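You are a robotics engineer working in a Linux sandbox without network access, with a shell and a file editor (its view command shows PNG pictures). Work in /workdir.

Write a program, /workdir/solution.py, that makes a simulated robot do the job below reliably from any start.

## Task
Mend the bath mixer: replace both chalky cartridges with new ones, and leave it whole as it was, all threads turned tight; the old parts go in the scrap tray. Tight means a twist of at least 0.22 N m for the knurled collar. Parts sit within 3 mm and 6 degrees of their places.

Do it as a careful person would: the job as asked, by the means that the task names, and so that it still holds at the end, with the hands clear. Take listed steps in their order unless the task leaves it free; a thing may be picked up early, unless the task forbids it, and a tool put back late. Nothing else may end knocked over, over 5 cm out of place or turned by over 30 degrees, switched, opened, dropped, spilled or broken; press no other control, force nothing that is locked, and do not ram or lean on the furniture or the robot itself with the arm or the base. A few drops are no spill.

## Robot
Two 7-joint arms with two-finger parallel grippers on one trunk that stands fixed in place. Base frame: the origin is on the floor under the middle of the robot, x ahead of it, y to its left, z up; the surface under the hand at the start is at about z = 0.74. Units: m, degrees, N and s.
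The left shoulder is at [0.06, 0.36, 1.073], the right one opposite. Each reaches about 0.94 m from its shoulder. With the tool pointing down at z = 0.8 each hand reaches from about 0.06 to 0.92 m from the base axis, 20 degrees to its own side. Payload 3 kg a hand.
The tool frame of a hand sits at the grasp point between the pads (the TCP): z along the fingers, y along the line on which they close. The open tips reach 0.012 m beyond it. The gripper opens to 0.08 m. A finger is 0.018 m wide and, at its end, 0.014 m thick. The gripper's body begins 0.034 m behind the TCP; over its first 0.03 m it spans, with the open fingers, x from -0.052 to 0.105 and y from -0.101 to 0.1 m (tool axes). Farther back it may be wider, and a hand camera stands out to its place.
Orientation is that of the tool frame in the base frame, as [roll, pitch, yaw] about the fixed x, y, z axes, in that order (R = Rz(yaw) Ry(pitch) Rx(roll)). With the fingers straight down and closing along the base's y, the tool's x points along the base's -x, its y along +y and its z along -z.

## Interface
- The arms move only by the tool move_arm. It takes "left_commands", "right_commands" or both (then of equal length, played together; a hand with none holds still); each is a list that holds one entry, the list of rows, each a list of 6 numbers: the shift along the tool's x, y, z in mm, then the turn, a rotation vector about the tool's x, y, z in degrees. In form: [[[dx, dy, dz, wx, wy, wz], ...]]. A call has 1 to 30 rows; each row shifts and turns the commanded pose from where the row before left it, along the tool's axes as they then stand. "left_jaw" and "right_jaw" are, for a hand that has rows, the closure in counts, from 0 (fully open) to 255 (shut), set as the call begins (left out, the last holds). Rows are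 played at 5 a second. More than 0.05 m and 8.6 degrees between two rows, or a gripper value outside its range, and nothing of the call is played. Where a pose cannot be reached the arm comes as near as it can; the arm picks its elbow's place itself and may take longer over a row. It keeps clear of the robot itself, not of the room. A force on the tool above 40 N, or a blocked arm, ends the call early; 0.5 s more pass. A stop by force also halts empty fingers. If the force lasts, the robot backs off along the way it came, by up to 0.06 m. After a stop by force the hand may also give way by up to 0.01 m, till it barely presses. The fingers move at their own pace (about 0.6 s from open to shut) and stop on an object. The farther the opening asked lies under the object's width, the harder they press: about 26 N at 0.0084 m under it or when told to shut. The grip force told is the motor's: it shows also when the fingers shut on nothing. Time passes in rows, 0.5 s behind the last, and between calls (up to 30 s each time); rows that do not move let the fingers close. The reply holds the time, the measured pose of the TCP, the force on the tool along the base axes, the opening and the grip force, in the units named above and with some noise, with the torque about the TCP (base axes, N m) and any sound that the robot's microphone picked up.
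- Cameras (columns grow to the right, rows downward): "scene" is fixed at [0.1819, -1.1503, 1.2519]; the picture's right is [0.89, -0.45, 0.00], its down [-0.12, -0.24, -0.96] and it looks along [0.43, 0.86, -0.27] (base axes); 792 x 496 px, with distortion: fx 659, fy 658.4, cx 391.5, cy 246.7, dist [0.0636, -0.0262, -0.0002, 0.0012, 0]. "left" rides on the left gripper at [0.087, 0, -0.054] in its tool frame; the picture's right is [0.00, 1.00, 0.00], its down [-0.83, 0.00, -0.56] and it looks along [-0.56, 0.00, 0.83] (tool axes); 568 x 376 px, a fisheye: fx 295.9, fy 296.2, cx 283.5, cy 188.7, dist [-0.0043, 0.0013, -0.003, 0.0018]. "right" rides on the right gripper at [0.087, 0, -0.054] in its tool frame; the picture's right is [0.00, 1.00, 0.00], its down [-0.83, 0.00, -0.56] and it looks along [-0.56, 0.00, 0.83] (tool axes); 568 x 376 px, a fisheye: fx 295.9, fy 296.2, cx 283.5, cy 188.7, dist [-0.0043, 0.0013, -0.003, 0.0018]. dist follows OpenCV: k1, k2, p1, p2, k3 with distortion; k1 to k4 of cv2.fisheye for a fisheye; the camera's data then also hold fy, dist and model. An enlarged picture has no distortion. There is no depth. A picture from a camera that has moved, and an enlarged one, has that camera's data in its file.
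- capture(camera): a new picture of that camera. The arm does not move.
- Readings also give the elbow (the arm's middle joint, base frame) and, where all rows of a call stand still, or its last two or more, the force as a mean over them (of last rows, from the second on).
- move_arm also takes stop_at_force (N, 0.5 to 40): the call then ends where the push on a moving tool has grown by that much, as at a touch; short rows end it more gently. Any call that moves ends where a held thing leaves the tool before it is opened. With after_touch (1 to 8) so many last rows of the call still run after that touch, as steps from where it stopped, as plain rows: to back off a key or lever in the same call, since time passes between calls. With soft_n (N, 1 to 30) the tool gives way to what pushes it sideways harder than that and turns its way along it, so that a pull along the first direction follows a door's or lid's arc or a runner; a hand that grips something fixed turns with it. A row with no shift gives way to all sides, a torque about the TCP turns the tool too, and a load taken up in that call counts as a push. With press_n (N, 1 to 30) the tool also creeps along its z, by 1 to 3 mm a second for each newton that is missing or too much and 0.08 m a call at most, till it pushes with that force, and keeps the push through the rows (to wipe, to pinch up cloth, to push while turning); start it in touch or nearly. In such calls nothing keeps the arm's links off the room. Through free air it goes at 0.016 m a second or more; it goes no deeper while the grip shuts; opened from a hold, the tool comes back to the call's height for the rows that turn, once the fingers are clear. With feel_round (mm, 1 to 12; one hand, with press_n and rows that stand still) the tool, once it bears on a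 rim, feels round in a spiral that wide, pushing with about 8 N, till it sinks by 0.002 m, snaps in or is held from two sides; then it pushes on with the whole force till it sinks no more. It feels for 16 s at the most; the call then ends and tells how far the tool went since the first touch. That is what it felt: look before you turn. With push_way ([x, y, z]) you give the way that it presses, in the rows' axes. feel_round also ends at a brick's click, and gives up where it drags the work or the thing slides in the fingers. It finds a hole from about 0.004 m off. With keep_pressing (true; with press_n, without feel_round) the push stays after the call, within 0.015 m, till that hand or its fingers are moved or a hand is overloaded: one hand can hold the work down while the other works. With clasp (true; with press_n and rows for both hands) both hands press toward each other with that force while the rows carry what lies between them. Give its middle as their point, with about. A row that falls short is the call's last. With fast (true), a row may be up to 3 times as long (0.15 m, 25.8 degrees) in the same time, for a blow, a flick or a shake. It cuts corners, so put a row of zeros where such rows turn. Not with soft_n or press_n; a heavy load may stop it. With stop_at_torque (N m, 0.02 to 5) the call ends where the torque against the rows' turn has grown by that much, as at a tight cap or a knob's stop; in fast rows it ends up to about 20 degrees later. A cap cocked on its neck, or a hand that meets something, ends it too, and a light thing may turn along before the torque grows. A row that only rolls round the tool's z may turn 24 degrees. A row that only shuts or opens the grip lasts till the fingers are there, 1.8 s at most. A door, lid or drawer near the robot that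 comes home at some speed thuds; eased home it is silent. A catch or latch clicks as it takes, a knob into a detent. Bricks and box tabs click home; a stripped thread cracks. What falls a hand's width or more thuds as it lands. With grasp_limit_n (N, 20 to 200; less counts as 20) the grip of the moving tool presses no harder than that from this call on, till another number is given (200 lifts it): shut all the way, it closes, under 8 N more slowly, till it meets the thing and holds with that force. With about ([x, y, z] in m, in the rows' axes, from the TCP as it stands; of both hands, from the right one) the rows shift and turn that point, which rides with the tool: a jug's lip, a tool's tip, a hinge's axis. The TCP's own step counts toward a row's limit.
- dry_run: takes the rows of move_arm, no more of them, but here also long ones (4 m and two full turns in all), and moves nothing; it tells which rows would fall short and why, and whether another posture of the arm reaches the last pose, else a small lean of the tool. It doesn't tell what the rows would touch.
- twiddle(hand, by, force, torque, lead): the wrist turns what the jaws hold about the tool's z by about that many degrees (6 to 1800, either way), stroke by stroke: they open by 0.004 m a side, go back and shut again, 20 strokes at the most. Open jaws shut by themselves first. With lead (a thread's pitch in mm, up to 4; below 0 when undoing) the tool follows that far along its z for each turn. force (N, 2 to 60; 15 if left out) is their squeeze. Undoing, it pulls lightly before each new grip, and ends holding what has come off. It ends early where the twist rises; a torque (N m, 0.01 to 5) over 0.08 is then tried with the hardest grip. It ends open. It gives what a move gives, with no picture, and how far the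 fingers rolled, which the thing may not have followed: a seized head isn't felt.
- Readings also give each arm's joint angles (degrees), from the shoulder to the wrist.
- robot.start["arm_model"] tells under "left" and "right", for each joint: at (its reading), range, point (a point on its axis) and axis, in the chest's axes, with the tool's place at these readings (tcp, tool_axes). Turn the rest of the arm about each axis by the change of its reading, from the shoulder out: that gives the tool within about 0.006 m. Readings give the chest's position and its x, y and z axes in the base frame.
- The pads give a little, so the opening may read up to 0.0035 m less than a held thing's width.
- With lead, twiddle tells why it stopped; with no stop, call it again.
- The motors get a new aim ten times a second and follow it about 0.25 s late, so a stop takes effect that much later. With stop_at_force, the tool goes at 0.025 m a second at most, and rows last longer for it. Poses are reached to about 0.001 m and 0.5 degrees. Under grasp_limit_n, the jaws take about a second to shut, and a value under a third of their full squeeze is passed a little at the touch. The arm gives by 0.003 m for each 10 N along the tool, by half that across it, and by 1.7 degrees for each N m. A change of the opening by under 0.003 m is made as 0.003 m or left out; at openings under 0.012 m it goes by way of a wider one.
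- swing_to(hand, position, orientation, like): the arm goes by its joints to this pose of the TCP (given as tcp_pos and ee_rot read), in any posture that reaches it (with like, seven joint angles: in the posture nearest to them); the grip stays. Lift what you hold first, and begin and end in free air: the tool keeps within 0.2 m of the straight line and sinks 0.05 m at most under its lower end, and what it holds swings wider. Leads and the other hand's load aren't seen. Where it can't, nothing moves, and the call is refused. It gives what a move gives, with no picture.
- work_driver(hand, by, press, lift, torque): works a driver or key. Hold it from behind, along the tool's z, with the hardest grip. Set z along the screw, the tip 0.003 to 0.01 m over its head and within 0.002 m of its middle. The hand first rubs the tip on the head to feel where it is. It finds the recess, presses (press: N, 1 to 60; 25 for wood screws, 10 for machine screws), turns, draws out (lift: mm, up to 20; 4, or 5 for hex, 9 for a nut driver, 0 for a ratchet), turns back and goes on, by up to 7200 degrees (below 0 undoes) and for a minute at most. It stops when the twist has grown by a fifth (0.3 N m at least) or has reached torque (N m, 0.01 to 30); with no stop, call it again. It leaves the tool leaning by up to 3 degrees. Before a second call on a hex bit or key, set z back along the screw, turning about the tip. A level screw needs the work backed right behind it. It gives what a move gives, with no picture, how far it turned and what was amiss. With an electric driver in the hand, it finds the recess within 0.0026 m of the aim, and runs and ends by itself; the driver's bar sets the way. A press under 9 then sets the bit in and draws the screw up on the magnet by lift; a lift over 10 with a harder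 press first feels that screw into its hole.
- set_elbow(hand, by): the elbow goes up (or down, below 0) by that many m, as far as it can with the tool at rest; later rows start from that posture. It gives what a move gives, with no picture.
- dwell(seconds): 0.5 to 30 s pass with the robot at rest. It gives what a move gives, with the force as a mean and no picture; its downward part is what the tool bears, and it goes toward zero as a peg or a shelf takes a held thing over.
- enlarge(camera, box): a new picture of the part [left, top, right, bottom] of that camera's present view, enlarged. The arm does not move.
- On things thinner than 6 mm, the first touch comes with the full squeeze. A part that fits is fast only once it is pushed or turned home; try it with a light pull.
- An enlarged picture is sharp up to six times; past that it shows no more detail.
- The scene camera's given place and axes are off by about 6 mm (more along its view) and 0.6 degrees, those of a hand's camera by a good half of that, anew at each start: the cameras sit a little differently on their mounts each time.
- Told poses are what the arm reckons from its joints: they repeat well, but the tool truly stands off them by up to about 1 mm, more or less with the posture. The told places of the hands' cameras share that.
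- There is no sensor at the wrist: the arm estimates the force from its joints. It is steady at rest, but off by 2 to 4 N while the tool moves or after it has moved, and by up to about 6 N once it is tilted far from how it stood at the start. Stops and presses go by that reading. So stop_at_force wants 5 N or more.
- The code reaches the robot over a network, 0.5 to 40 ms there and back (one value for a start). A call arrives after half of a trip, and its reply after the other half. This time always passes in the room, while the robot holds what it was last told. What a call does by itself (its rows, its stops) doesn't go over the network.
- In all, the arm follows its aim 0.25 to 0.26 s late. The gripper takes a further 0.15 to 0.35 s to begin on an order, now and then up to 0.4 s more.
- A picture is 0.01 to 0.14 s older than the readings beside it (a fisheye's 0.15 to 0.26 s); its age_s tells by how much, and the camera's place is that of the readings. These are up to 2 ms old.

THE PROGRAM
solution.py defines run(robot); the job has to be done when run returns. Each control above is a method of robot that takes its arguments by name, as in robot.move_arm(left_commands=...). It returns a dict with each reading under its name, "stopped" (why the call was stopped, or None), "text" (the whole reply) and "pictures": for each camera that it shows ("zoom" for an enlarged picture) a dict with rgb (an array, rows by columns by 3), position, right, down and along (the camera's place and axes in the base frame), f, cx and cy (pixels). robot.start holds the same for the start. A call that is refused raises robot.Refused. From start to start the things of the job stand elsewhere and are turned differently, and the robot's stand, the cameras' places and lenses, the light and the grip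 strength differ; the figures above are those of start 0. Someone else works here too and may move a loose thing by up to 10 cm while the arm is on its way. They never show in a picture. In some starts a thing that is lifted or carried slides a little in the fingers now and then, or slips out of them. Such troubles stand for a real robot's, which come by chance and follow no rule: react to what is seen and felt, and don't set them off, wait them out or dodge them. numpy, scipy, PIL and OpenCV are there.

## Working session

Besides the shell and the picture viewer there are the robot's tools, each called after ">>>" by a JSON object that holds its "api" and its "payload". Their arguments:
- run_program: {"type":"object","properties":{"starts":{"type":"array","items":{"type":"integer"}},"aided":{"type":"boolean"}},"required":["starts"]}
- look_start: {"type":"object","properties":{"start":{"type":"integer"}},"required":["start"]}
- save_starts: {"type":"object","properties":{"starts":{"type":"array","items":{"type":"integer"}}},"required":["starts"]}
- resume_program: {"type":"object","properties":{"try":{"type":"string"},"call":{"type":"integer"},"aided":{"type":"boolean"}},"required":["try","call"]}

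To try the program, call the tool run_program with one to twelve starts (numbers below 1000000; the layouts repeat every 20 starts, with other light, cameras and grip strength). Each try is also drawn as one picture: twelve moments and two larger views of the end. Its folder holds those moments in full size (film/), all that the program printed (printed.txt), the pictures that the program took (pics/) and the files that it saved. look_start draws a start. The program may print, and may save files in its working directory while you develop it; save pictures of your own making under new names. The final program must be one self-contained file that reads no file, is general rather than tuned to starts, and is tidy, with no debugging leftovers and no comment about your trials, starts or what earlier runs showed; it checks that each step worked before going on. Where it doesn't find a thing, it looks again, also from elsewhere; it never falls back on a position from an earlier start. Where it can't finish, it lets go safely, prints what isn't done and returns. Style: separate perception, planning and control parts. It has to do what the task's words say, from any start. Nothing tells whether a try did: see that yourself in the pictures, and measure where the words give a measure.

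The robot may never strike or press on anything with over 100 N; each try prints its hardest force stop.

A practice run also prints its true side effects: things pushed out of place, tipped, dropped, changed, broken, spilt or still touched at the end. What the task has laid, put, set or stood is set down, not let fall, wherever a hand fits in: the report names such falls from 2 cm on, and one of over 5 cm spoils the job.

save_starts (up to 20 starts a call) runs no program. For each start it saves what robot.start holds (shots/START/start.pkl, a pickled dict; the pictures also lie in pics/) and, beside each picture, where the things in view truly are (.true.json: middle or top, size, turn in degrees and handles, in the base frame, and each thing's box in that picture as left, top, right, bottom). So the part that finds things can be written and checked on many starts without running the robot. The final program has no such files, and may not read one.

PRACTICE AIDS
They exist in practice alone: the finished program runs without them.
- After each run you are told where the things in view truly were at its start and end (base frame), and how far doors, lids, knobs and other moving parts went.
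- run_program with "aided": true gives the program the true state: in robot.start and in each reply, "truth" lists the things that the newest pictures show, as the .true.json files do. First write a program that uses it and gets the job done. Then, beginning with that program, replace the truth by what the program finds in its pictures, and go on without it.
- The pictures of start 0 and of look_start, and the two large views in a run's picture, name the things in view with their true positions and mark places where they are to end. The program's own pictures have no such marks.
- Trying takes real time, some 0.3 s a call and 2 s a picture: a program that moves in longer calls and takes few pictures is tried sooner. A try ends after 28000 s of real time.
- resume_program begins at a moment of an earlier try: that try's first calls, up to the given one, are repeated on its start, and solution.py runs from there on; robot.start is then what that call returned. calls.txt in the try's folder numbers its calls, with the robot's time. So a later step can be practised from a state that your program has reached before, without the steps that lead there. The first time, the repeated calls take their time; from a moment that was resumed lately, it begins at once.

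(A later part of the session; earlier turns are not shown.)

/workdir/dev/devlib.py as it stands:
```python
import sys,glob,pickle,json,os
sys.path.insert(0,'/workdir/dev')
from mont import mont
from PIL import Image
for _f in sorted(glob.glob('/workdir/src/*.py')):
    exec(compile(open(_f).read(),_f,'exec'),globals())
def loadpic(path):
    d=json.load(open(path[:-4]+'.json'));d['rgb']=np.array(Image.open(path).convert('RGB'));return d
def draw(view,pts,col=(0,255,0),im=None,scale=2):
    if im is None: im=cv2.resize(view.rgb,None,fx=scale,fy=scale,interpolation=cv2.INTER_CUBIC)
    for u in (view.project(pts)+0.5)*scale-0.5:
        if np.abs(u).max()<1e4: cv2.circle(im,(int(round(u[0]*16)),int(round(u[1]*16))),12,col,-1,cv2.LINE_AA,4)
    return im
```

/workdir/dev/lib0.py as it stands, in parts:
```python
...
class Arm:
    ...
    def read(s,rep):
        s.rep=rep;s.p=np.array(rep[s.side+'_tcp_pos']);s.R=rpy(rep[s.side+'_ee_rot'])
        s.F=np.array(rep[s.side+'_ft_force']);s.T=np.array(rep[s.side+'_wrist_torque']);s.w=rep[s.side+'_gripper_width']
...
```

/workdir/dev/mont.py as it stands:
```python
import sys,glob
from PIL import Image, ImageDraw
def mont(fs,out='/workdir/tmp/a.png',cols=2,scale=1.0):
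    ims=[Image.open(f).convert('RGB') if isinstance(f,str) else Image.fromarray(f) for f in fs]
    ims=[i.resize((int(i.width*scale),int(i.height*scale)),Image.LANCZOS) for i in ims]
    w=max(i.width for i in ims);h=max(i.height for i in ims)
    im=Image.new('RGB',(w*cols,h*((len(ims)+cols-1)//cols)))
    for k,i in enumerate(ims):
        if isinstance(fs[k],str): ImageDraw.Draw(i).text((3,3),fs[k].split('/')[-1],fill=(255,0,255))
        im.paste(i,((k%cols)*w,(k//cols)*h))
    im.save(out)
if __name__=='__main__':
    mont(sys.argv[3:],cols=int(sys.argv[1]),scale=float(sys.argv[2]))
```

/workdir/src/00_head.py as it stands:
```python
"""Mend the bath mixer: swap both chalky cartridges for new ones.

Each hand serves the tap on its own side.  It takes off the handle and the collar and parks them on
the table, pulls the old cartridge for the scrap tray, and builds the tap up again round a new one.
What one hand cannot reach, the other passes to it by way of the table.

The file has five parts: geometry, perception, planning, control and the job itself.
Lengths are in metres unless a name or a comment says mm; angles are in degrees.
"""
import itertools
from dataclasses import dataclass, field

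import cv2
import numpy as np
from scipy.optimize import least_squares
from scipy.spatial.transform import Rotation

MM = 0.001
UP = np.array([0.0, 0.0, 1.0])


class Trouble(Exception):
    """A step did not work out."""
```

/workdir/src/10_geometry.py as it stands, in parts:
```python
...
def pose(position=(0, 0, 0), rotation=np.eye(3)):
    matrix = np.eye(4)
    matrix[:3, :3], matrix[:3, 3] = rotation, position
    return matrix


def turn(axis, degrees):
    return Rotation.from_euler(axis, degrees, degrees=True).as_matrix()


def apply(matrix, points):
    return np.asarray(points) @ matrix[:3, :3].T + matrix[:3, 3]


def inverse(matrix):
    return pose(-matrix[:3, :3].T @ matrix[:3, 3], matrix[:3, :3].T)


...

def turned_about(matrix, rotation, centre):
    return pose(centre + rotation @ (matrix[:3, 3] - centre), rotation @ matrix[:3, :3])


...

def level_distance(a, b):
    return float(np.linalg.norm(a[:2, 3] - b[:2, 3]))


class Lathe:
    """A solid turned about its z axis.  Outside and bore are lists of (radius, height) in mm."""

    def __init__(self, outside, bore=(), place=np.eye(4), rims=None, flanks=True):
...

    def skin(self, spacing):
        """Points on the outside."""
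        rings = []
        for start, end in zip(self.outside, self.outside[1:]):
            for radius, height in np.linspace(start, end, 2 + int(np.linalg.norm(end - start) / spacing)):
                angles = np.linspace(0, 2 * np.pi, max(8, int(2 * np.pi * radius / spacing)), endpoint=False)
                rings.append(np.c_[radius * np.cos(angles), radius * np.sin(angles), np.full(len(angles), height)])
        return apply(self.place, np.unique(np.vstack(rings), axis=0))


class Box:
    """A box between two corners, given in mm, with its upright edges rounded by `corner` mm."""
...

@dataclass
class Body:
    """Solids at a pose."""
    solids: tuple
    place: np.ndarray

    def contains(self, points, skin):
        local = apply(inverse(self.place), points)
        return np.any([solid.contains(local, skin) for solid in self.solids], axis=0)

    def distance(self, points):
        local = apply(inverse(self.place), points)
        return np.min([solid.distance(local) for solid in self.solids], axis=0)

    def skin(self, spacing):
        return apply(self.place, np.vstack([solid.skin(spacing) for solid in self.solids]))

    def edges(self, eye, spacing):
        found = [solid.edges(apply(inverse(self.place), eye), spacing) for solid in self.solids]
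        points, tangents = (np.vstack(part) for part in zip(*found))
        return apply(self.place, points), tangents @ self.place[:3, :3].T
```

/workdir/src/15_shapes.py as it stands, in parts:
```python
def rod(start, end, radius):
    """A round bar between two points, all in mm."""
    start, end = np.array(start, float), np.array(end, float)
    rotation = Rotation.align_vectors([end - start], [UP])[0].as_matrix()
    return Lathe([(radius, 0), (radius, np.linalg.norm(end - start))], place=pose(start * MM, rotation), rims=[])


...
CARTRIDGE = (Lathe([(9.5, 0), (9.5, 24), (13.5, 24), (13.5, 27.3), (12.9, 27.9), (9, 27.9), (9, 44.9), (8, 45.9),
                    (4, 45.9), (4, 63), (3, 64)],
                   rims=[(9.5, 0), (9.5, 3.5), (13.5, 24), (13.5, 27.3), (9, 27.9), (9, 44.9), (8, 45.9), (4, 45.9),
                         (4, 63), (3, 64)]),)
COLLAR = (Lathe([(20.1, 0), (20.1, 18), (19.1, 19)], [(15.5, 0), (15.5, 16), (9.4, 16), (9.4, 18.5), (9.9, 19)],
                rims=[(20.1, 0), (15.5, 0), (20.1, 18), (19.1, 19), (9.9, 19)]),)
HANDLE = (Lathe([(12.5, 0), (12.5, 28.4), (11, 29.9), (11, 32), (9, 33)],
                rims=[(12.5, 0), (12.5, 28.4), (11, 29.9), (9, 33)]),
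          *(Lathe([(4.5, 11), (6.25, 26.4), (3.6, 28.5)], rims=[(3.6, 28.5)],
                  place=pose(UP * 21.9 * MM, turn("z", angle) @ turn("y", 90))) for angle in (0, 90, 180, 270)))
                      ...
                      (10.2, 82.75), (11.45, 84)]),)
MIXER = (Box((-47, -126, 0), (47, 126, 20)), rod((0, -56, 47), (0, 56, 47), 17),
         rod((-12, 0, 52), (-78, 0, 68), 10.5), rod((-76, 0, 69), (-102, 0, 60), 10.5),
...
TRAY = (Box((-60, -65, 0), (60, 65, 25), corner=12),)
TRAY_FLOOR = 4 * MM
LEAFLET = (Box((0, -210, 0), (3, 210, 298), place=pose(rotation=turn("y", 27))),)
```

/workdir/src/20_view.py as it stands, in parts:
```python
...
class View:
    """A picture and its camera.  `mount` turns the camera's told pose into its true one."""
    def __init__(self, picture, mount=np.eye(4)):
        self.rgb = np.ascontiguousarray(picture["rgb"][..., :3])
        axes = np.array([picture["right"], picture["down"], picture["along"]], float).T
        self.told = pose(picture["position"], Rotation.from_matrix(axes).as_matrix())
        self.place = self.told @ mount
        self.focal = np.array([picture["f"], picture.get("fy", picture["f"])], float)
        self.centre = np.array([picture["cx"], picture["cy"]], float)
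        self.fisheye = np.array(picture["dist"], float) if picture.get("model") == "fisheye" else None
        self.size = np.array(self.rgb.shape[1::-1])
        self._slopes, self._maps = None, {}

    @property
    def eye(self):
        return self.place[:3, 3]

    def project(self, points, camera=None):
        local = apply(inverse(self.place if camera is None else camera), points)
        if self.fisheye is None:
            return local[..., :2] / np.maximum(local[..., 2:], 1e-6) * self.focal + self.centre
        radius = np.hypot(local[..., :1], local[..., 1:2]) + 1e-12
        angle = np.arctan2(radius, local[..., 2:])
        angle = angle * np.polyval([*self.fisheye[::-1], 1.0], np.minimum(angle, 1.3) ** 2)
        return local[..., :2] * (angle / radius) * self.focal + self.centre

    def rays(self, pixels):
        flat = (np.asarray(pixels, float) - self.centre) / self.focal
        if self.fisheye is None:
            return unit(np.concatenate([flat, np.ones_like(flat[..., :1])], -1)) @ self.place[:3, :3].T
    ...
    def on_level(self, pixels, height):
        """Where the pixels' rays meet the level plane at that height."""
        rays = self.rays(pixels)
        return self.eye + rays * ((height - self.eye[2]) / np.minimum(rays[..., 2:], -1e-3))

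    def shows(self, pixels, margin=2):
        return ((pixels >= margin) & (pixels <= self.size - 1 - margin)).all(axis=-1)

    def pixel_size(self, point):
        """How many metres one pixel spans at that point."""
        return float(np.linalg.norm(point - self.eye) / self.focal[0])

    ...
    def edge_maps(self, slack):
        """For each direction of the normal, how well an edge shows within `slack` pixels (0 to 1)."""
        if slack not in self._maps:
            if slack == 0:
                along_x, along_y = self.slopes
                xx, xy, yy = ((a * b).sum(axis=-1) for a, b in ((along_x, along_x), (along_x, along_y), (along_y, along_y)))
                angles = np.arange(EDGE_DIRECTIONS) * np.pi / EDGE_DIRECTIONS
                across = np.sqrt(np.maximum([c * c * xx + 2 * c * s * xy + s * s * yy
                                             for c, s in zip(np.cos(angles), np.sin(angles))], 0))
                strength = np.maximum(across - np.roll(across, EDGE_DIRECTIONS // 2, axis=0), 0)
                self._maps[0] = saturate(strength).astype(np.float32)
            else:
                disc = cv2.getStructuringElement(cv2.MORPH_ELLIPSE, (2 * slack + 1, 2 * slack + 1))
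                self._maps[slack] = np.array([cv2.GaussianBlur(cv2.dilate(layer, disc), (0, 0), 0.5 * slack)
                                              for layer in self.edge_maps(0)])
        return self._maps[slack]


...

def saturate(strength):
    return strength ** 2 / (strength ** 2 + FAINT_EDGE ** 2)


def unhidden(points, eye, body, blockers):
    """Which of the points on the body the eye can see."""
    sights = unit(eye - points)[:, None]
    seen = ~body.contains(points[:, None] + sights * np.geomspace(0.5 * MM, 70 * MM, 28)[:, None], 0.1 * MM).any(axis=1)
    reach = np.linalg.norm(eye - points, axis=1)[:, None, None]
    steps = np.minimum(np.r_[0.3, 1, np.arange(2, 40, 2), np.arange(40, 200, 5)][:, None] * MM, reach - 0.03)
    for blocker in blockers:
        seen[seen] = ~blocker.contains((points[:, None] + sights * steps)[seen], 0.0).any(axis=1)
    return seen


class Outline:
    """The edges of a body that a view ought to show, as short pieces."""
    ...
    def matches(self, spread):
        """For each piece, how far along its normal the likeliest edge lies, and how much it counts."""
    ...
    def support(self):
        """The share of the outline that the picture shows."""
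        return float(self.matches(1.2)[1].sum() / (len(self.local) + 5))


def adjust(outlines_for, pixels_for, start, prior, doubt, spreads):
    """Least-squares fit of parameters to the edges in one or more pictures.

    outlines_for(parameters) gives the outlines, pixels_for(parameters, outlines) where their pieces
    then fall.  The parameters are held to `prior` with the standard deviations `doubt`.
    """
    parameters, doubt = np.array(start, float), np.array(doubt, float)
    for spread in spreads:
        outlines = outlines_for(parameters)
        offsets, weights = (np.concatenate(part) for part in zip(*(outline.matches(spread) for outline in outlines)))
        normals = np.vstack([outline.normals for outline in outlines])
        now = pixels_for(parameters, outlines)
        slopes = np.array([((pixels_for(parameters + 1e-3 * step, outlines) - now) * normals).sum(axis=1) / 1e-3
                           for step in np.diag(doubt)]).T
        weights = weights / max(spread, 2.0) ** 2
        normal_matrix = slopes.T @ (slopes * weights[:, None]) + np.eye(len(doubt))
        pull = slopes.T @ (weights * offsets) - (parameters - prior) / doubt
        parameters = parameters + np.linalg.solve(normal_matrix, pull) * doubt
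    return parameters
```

View /workdir/tmp/a.png

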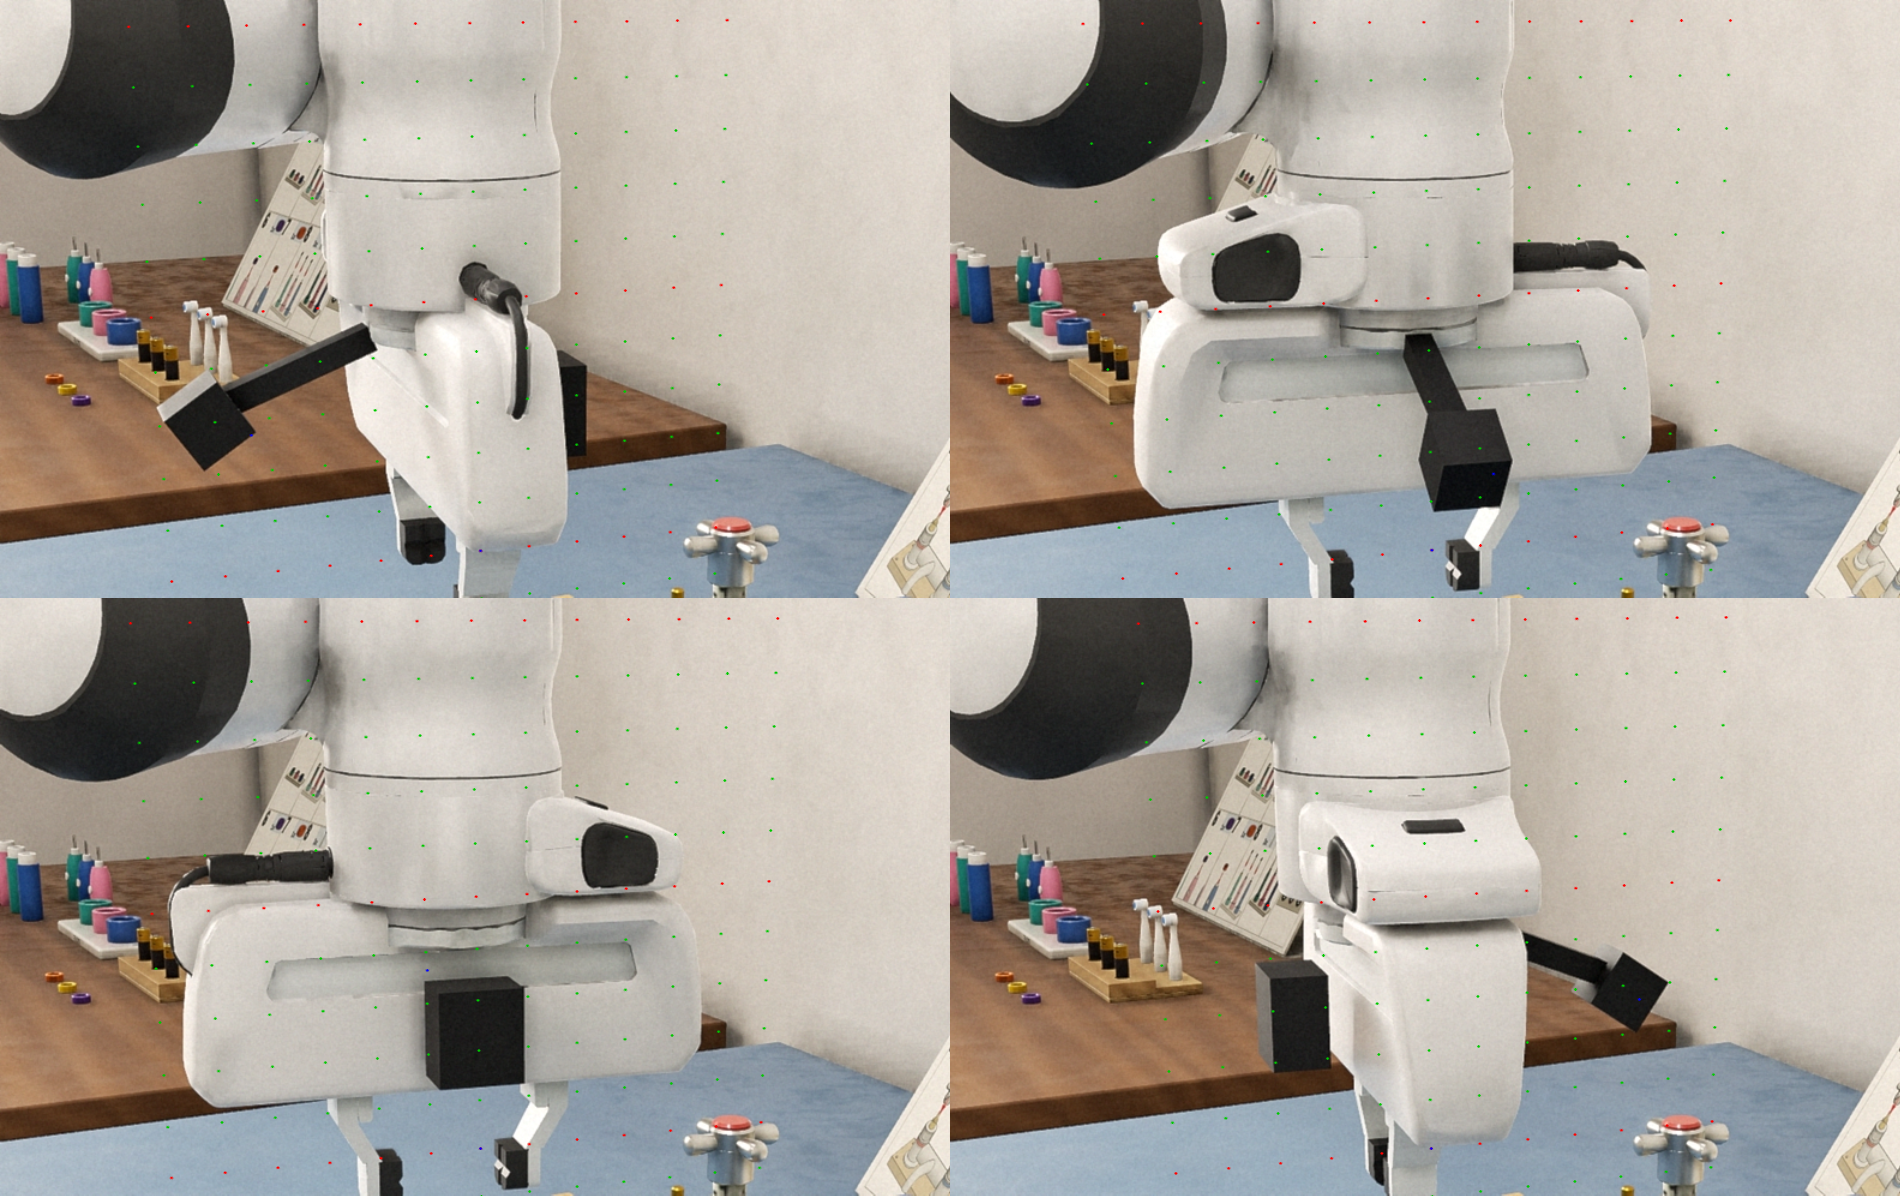

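```bash
cd /workdir && cat > /tmp/g4.py <<'E'
import sys;sys.path.insert(0,'/workdir/dev')
from devlib import *
np.set_printoptions(precision=3,suppress=True,linewidth=150)
d=pickle.load(open('/workdir/shots/0/start.pkl','rb'))
print([k for k in d])
for s in ('left','right'):
    m=d['arm_model'][s]
    for k in m: print(s,k,np.array(m[k]).tolist())
for st in (0,3,7,12,15):
    for side in ('left','right'):
        v=View(loadpic(f'/workdir/shots/{st}/pics/000_{side}.png'))
        L=np.log(cv2.GaussianBlur(v.rgb,(0,0),1).astype(float)+8)
        T=json.load(open(f'/workdir/shots/{st}/pics/000_{side}.true.json'))['things']
        out=[]
        for nm,dz in (('brass cartridge',0),('hot tap handle',0.016),('cold tap handle',0.016),('spares block',0.009),('scrap tray',0)):
            for t in T:
                if t['name']==nm and 'centre' in t:
                    u=v.project(np.array(t['centre'])+[0,0,dz]).round().astype(int)
                    if v.shows(u): l=L[u[1],u[0]];out.append(f"{nm[:5]} {l[0]-l[1]:.2f},{l[2]-l[1]:.2f},{np.exp(l[1]):.0f}");break
        g=np.stack(np.meshgrid(np.arange(0.45,0.9,.01),np.arange(-.5,.5,.01),[0.74]),-1).reshape(-1,3);u=v.project(g).round().astype(int);u=u[v.shows(u)]
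        l=L[u[:,1],u[:,0]];print(st,side,'table',np.median(l[:,[0,2]]-l[:,[1]],0),np.exp(np.median(l[:,1])).round(),out)
v=View(loadpic('/workdir/shots/3/pics/000_scene.png'));print(v.on_level(np.array([[103,303],[195,590],[560,245]])/1.2,0.74))
E
python3 /tmp/g4.py
```

```text
['stopped', 'text', 't', 'left_tcp_pos', 'left_ee_rot', 'left_ft_force', 'left_wrist_torque', 'left_gripper_width', 'left_gripper_force', 'left_joint angles', 'left_elbow', 'right_tcp_pos', 'right_ee_rot', 'right_ft_force', 'right_wrist_torque', 'right_gripper_width', 'right_gripper_force', 'right_joint angles', 'right_elbow', 'chest position', 'chest axes', 'pictures', 'arm_model']
left at [12.42, -0.22, 5.2, 113.95, 0.04, 66.28, 17.6]
left range [[-164.0, 164.0], [-99.0, 99.0], [-164.0, 164.0], [6.0, 174.0], [-164.0, 164.0], [-33.0, 179.0], [-209.0, 119.0]]
left point [[0.06, 0.36, 0.0], [0.06, 0.36, 0.0], [0.0588, 0.3603, 0.316], [0.1374, 0.3353, 0.3163], [0.5041, 0.2189, 0.2373], [0.5041, 0.2189, 0.2373], [0.588, 0.1922, 0.1303]]
left axis [[0.0, 0.0, -1.0], [0.215, 0.9766, 0.0], [0.0038, -0.0008, -1.0], [0.3027, 0.9531, 0.0004], [-0.8726, 0.277, 0.4023], [0.3025, 0.9532, -0.0003], [0.0001, 0.0003, 1.0]]
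left slides [False, False, False, False, False, False, False]
left tcp [0.588, 0.1922, 0.0303]
left tool_axes [[-1.0, 0.0001, 0.0001], [0.0001, 1.0, -0.0003], [-0.0001, -0.0003, -1.0]]
right at [10.67, -15.49, 8.89, 133.75, 2.7, 61.52, 17.92]
right range [[-164.0, 164.0], [-99.0, 99.0], [-164.0, 164.0], [6.0, 174.0], [-164.0, 164.0], [-33.0, 179.0], [-209.0, 119.0]]
right point [[0.06, -0.36, 0.0], [0.06, -0.36, 0.0], [-0.0229, -0.3756, 0.3045], [0.0519, -0.3485, 0.3263], [0.4093, -0.2286, 0.216], [0.4093, -0.2286, 0.216], [0.4931, -0.2015, 0.1091]]
right axis [[0.0, 0.0, 1.0], [-0.1851, 0.9827, 0.0], [-0.2624, -0.0494, 0.9637], [-0.3292, 0.9433, -0.0413], [0.8367, 0.2712, -0.4759], [-0.3083, 0.9513, 0.0002], [0.001, 0.0005, -1.0]]
right slides [False, False, False, False, False, False, False]
right tcp [0.4932, -0.2014, 0.0091]
right tool_axes [[-1.0, -0.0006, -0.001], [-0.0006, 1.0, 0.0005], [0.001, 0.0005, -1.0]]
0 left table [-0.205  0.111] 163.0 ['brass 0.29,-1.65,99', 'hot t 0.61,-0.04,104', 'cold  -0.37,0.32,112', 'spare 0.09,-0.40,193']
0 right table [-0.182  0.138] 185.0 ['brass 0.00,-0.10,111', 'hot t 0.23,-0.01,176', 'cold  -0.29,0.30,157', 'spare 0.10,-0.35,217']
3 left table [-0.169  0.13 ] 162.0 ['brass 0.22,-1.21,134', 'hot t 0.62,-0.13,115', 'cold  -0.31,0.28,146', 'spare 0.11,-0.37,206', 'scrap 0.02,0.00,47']
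3 right table [-0.153  0.129] 132.0 ['brass 0.28,-1.46,90', 'hot t 0.50,-0.01,104', 'cold  -0.35,0.36,118', 'spare 0.12,-0.37,176', 'scrap 0.00,-0.02,43']
7 left table [-0.153  0.128] 153.0 ['brass 0.28,-0.55,52', 'hot t 0.81,-0.16,95', 'cold  -0.32,0.34,135', 'spare 0.11,-0.36,194', 'scrap 0.02,-0.02,48']
7 right table [-0.12   0.105] 176.0 ['brass 0.40,-1.57,77', 'hot t 0.76,-0.15,121', 'cold  -0.37,0.39,146', 'spare 0.11,-0.38,236', 'scrap 0.06,-0.03,60']
12 left table [-0.128  0.072] 167.0 ['brass 0.06,-0.14,159', 'hot t 0.82,-0.17,96', 'cold  -0.29,0.26,141', 'spare 0.15,-0.45,196', 'scrap 0.03,-0.05,59']
12 right table [-0.134  0.14 ] 160.0 ['brass 0.35,-1.41,102', 'hot t 0.97,-0.12,79', 'cold  -0.42,0.45,126', 'spare 0.13,-0.38,194', 'scrap 0.00,-0.01,69']
15 left table [-0.083  0.06 ] 142.0 ['brass 0.10,-0.14,145', 'hot t 0.99,-0.29,76', 'cold  -0.30,0.35,116', 'spare 0.20,-0.54,171', 'scrap 0.09,-0.15,42']
15 right table [-0.128  0.09 ] 138.0 ['brass 0.43,-1.46,73', 'hot t 0.93,-0.25,72', 'cold  -0.40,0.41,110', 'spare 0.14,-0.47,165', 'scrap 0.06,-0.09,45']
[[ 0.208  0.626  0.74 ]
 [ 0.22  -0.168  0.74 ]
 [ 1.072  0.6    0.74 ]]
```

```bash
cd /workdir && python3 - <<'E'
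s=open('src/10_geometry.py').read()
s=s.replace('''def turned_about(matrix, rotation, centre):
    return pose(centre + rotation @ (matrix[:3, 3] - centre), rotation @ matrix[:3, :3])
''','''def spun(matrix, degrees):
    """The pose turned about its own z axis."""
    return matrix @ pose(rotation=turn("z", degrees))


def nudge(step):
    """A small motion, given as three shifts in mm and a rotation vector."""
    return pose(np.asarray(step[:3]) * MM, Rotation.from_rotvec(step[3:], degrees=True).as_matrix())
''')
s=s.replace('''def level_distance(a, b):
    return float(np.linalg.norm(a[:2, 3] - b[:2, 3]))
''','''def level_distance(a, b):
    return float(np.linalg.norm(np.subtract(a[:2], b[:2])))


def lattice(*axes):
    return np.stack(np.meshgrid(*axes, indexing="ij"), -1).reshape(-1, len(axes))
''')
s=s.replace('''    def skin(self, spacing):
        """Points on the outside."""
        rings = []''','''    @functools.cache
    def skins(self, spacing):
        """Points on the outside, in one array for each solid."""
        rings = []''')
s=s.replace("return apply(self.place, np.unique(np.vstack(rings), axis=0))","return [apply(self.place, np.unique(np.vstack(rings), axis=0))]")
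s=s.replace('''    def skin(self, spacing):
        axes = [np.linspace(-half, half, 2 + int(2 * half / spacing)) for half in self.half]
        grid = np.stack(np.meshgrid(*axes), -1).reshape(-1, 3)
        return apply(self.place, grid[np.isclose(np.abs(grid), self.half).any(axis=1)])
''','''    @functools.cache
    def skins(self, spacing):
        grid = lattice(*(np.linspace(-half, half, 2 + int(2 * half / spacing)) for half in self.half))
        return [apply(self.place, grid[np.isclose(np.abs(grid), self.half).any(axis=1)])]
''')
s=s.replace('''    def skin(self, spacing):
        return apply(self.place, np.vstack([solid.skin(spacing) for solid in self.solids]))
''','''    def skins(self, spacing):
        return [apply(self.place, skin) for solid in self.solids for skin in solid.skins(spacing)]

    def skin(self, spacing=5 * MM):
        return np.vstack(self.skins(spacing))
''')
s=s.replace('''    """Solids at a pose."""
    solids: tuple
    place: np.ndarray
''','''    """Solids, or other bodies, at a pose."""
    solids: tuple
    place: np.ndarray
''')
open('src/10_geometry.py','w').write(s)
s=open('src/00_head.py').read().replace("import itertools","import functools\nimport itertools");open('src/00_head.py','w').write(s)
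s=open('src/15_shapes.py').read()
s=s.replace("Box((-47, -126, 0), (47, 126, 20))","Box((-50, -128, 0), (50, 128, 20))")
s=s.replace('''LEAFLET = (Box((0, -210, 0), (3, 210, 298), place=pose(rotation=turn("y", 27))),)
''','''BLOCK = (Box((-55, -25, 0), (55, 25, 18)),)
LEAFLET = (Box((0, -210, -1), (298, 210, 0), place=pose(rotation=turn("y", -63))),)
LEAFLET_STAND = (Box((105, -210, 0), (195, 210, 190)),)
STRAY = (Lathe([(25, 0), (25, 65)]),)

# The hand, in the tool frame; a finger has its pad in the plane y = 0.
FINGER = (Box((-9.5, 0, -10), (9.5, 14, 12)), Box((-10.5, 4, -22), (10.5, 21, -8)), Box((-11, 10, -36), (11, 27, -18)))
PALM = (Box((-25, -102, -60), (25, 102, -34)),)
WRIST = (Box((-33, -103, -135), (33, 103, -55)), Box((-53, -18, -75), (-20, 18, -34)),
         Box((76, -15, -80), (114, 15, -41)), rod((25, 0, -94), (90, 0, -62), 8), rod((0, 0, -100), (0, 0, -320), 55))


def jaws(opening):
    return (*PALM, *(Body(FINGER, spun(np.eye(4), side) @ pose((0, opening / 2, 0))) for side in (0, 180)))


@dataclass(frozen=True)
class Grasp:
    height: float          # of the TCP over the part's underside
    width: float           # of the part between the pads


@dataclass(frozen=True)
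class Kind:
    """What is known of one kind of loose thing."""
    solids: tuple
    height: float
    period: float = 0.0    # it looks the same again after this turn about its axis; 0 if it is round
    falls: tuple = ()      # the tilts at which it may come to lie
    grasps: tuple = ()     # the first is the one to fit it by
    seat: float = 0.0      # how high its underside is on a tap

    def resting(self, position, yaw=0.0, tilt=0.0):
        """Its pose with its middle straight over that point of a level surface, on which it rests."""
        rotation = turn("z", yaw) @ turn("y", tilt) @ turn("z", self.period / 2 if tilt else 0)
        lowest = Body(self.solids, pose(rotation=rotation)).skin(3 * MM)[:, 2].min()
        return pose(position - rotation[:, 2] * [1, 1, 0] * self.height / 2 - UP * lowest, rotation)

    def middle(self, place):
        return apply(place, UP * self.height / 2)


CARTRIDGES = Kind(CARTRIDGE, 64 * MM, falls=(81, 90, 104), seat=60 * MM,
                  grasps=(Grasp(42 * MM, 18 * MM), Grasp(59 * MM, 8 * MM)))
COLLARS = Kind(COLLAR, 19 * MM, falls=(180, 90), seat=72 * MM, grasps=(Grasp(20.5 * MM, 40 * MM),))
HANDLES = Kind(HANDLE, 33 * MM, period=90, falls=(180, 59, 155), seat=106 * MM, grasps=(Grasp(20 * MM, 31 * MM),))
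TRAYS = Kind(TRAY, 25 * MM, period=180)
BLOCKS = Kind(BLOCK, 18 * MM, period=180)
''')
open('src/15_shapes.py','w').write(s)
s=open('src/20_view.py').read()
s=s.replace("np.geomspace(0.5 * MM, 70 * MM, 28)","np.geomspace(0.5 * MM, 130 * MM, 36)")
s=s.replace('''    @property
    def slopes(self):
        """The picture's slopes along x and y, colour by colour, relative to its brightness."""
        if self._slopes is None:
            smooth = cv2.GaussianBlur(self.rgb.astype(np.float32), (0, 0), 0.7 if self.fisheye is not None else 1.0)
            smooth *= 150.0 / max(float(np.percentile(smooth, 60)), 40.0)
            self._slopes = [cv2.Sobel(smooth, cv2.CV_32F, *order, scale=0.125) for order in ((1, 0), (0, 1))]
        return self._slopes
''','''    @functools.cached_property
    def smooth(self):
        return cv2.GaussianBlur(self.rgb.astype(np.float32), (0, 0), 0.7 if self.fisheye is not None else 1.0)

    @functools.cached_property
    def tones(self):
        """For each pixel the logarithms of red over green, of blue over green, and of green."""
        red, green, blue = cv2.split(np.log(self.smooth + 8))
        return cv2.merge([red - green, blue - green, green])

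    @functools.cached_property
    def slopes(self):
        """The picture's slopes along x and y, colour by colour, relative to its brightness."""
        scale = 0.125 * 150.0 / max(float(np.percentile(self.smooth, 60)), 40.0)
        return [cv2.Sobel(self.smooth, cv2.CV_32F, *order, scale=scale) for order in ((1, 0), (0, 1))]

    @functools.cached_property
    def pixels(self):
        return np.stack(np.meshgrid(*map(np.arange, self.size)), -1)

    def silhouette(self, bodies, grow=0):
        """The pixels that the bodies cover, and those within `grow` pixels of them."""
        mask = np.zeros(self.rgb.shape[:2], np.uint8)
        for body in bodies:
            for skin in body.skins(12 * MM):
                skin = skin[(skin - self.eye) @ self.place[:3, 2] > 0.01]
                if len(skin):
                    cv2.fillConvexPoly(mask, cv2.convexHull(np.round(self.project(skin)).astype(np.int32)), 1)
        return cv2.dilate(mask, disc(grow)) > 0
''')
s=s.replace("self._slopes, self._maps = None, {}","self._maps = {}")
s=s.replace('''                disc = cv2.getStructuringElement(cv2.MORPH_ELLIPSE, (2 * slack + 1, 2 * slack + 1))
                self._maps[slack] = np.array([cv2.GaussianBlur(cv2.dilate(layer, disc), (0, 0), 0.5 * slack)''','''                self._maps[slack] = np.array([cv2.GaussianBlur(cv2.dilate(layer, disc(slack)), (0, 0), 0.5 * slack)''')
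s=s.replace('''def saturate(strength):''','''def disc(radius):
    return cv2.getStructuringElement(cv2.MORPH_ELLIPSE, (2 * radius + 1, 2 * radius + 1))


def saturate(strength):''')
a=s.index('def adjust(')
open('dev/adjust.py','w').write(s[a:])
s=s[:a]+'''@dataclass
class Sighting:
    place: np.ndarray
    support: float

    @property
    def good(self):
        return self.support >= 0.45


def refine(view, body, pivot, doubt, blockers):
    """Draws the body onto the picture's edges by least squares.

    `doubt` holds the standard deviations of its shifts (mm) along and its turns about the pivot's axes.
    """
    def place(step):
        return pivot @ nudge(step) @ inverse(pivot) @ body.place

    step, doubt = np.zeros(6), np.array(doubt, float)
    for spread in (3.0, 2.0, 2.0, 1.5, 1.2, 1.0):
        outline = Outline(view, Body(body.solids, place(step)), blockers)
        offsets, weights = outline.matches(spread)
        slopes = np.array([((view.project(apply(place(step + 1e-3 * change), outline.local)) - outline.pixels)
                            * outline.normals).sum(axis=1) / 1e-3 for change in np.diag(doubt)]).T
        weights = weights / max(spread, 2.0) ** 2
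        stiffness = slopes.T @ (slopes * weights[:, None]) + np.eye(6)
        step = step + np.linalg.solve(stiffness, slopes.T @ (weights * offsets) - step / doubt) * doubt
    return Sighting(place(step), Outline(view, Body(body.solids, place(step)), blockers).support())


def sweep(outline, axes, reach, step, slack, count):
    """The best few poses on a grid of shifts round the outline's own, each with its score."""
    shifts = lattice(*(np.arange(-np.ceil(most / step), np.ceil(most / step) + 1) * step for most in reach)) @ axes.T
    places = np.tile(outline.place, (len(shifts), 1, 1))
    places[:, :3, 3] += shifts
    scores, best = outline.scores(places, slack), []
    for _ in range(count):
        index = scores.argmax()
        best.append((scores[index], places[index]))
        scores[np.linalg.norm(shifts - shifts[index], axis=1) < 1.8 * step] = 0
    return best


def fit(view, solids, guesses, reach, doubt, blockers=(), pivot=None):
    """Finds the solids in the picture, up to `reach` mm from one of the guessed poses.

    Reach and doubt go by the pivot's axes; without one, by the base's axes at the solids' origin.
    """
    axes, reach = np.eye(3) if pivot is None else pivot[:3, :3], np.array(reach) * MM
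    size = view.pixel_size(guesses[0][:3, 3])
    step = max(2.5 * size, reach.max() / (16 if np.count_nonzero(reach) < 3 else 6))
    slack = int(round(0.7 * step / size))
    rough = [found for guess in guesses
             for found in sweep(Outline(view, Body(solids, guess), blockers), axes, reach, step, slack, 4)]
    rough.sort(key=lambda found: -found[0])
    finer = [sweep(Outline(view, Body(solids, place), blockers), axes, np.minimum(reach, step), step / 3,
                   max(1, slack // 3), 1)[0] for _, place in rough[:8]]
    finer.sort(key=lambda found: -found[0])
    return max((refine(view, Body(solids, place), pose(place[:3, 3]) if pivot is None else pivot, doubt, blockers)
                for _, place in finer[:2]), key=lambda sighting: sighting.support)
'''
open('src/20_view.py','w').write(s)
E
cat > /tmp/m1.py <<'E'
import sys;sys.path.insert(0,'/workdir/dev')
from devlib import *
ims=[]
for st in (0,3,7,12,15,9,14,18):
    for side in ('left','right'):
        v=View(loadpic(f'/workdir/shots/{st}/pics/000_{side}.png'))
        g=v.on_level(v.pixels,0.74);area=(g[...,0]>0.25)&(g[...,0]<1.05)&(abs(g[...,1])<0.58)
        ref=np.median(v.tones[area],0)
        d=v.tones-ref
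        odd=(np.hypot(d[...,0],d[...,1])>0.12)|(d[...,2]<-0.75)
        im=v.rgb.copy();im[odd&area]=(255,0,255);im[~area]//=2
        ims.append(im)
mont(ims,cols=4,scale=0.83)
E
python3 /tmp/m1.py
```

```text
(no output)
```

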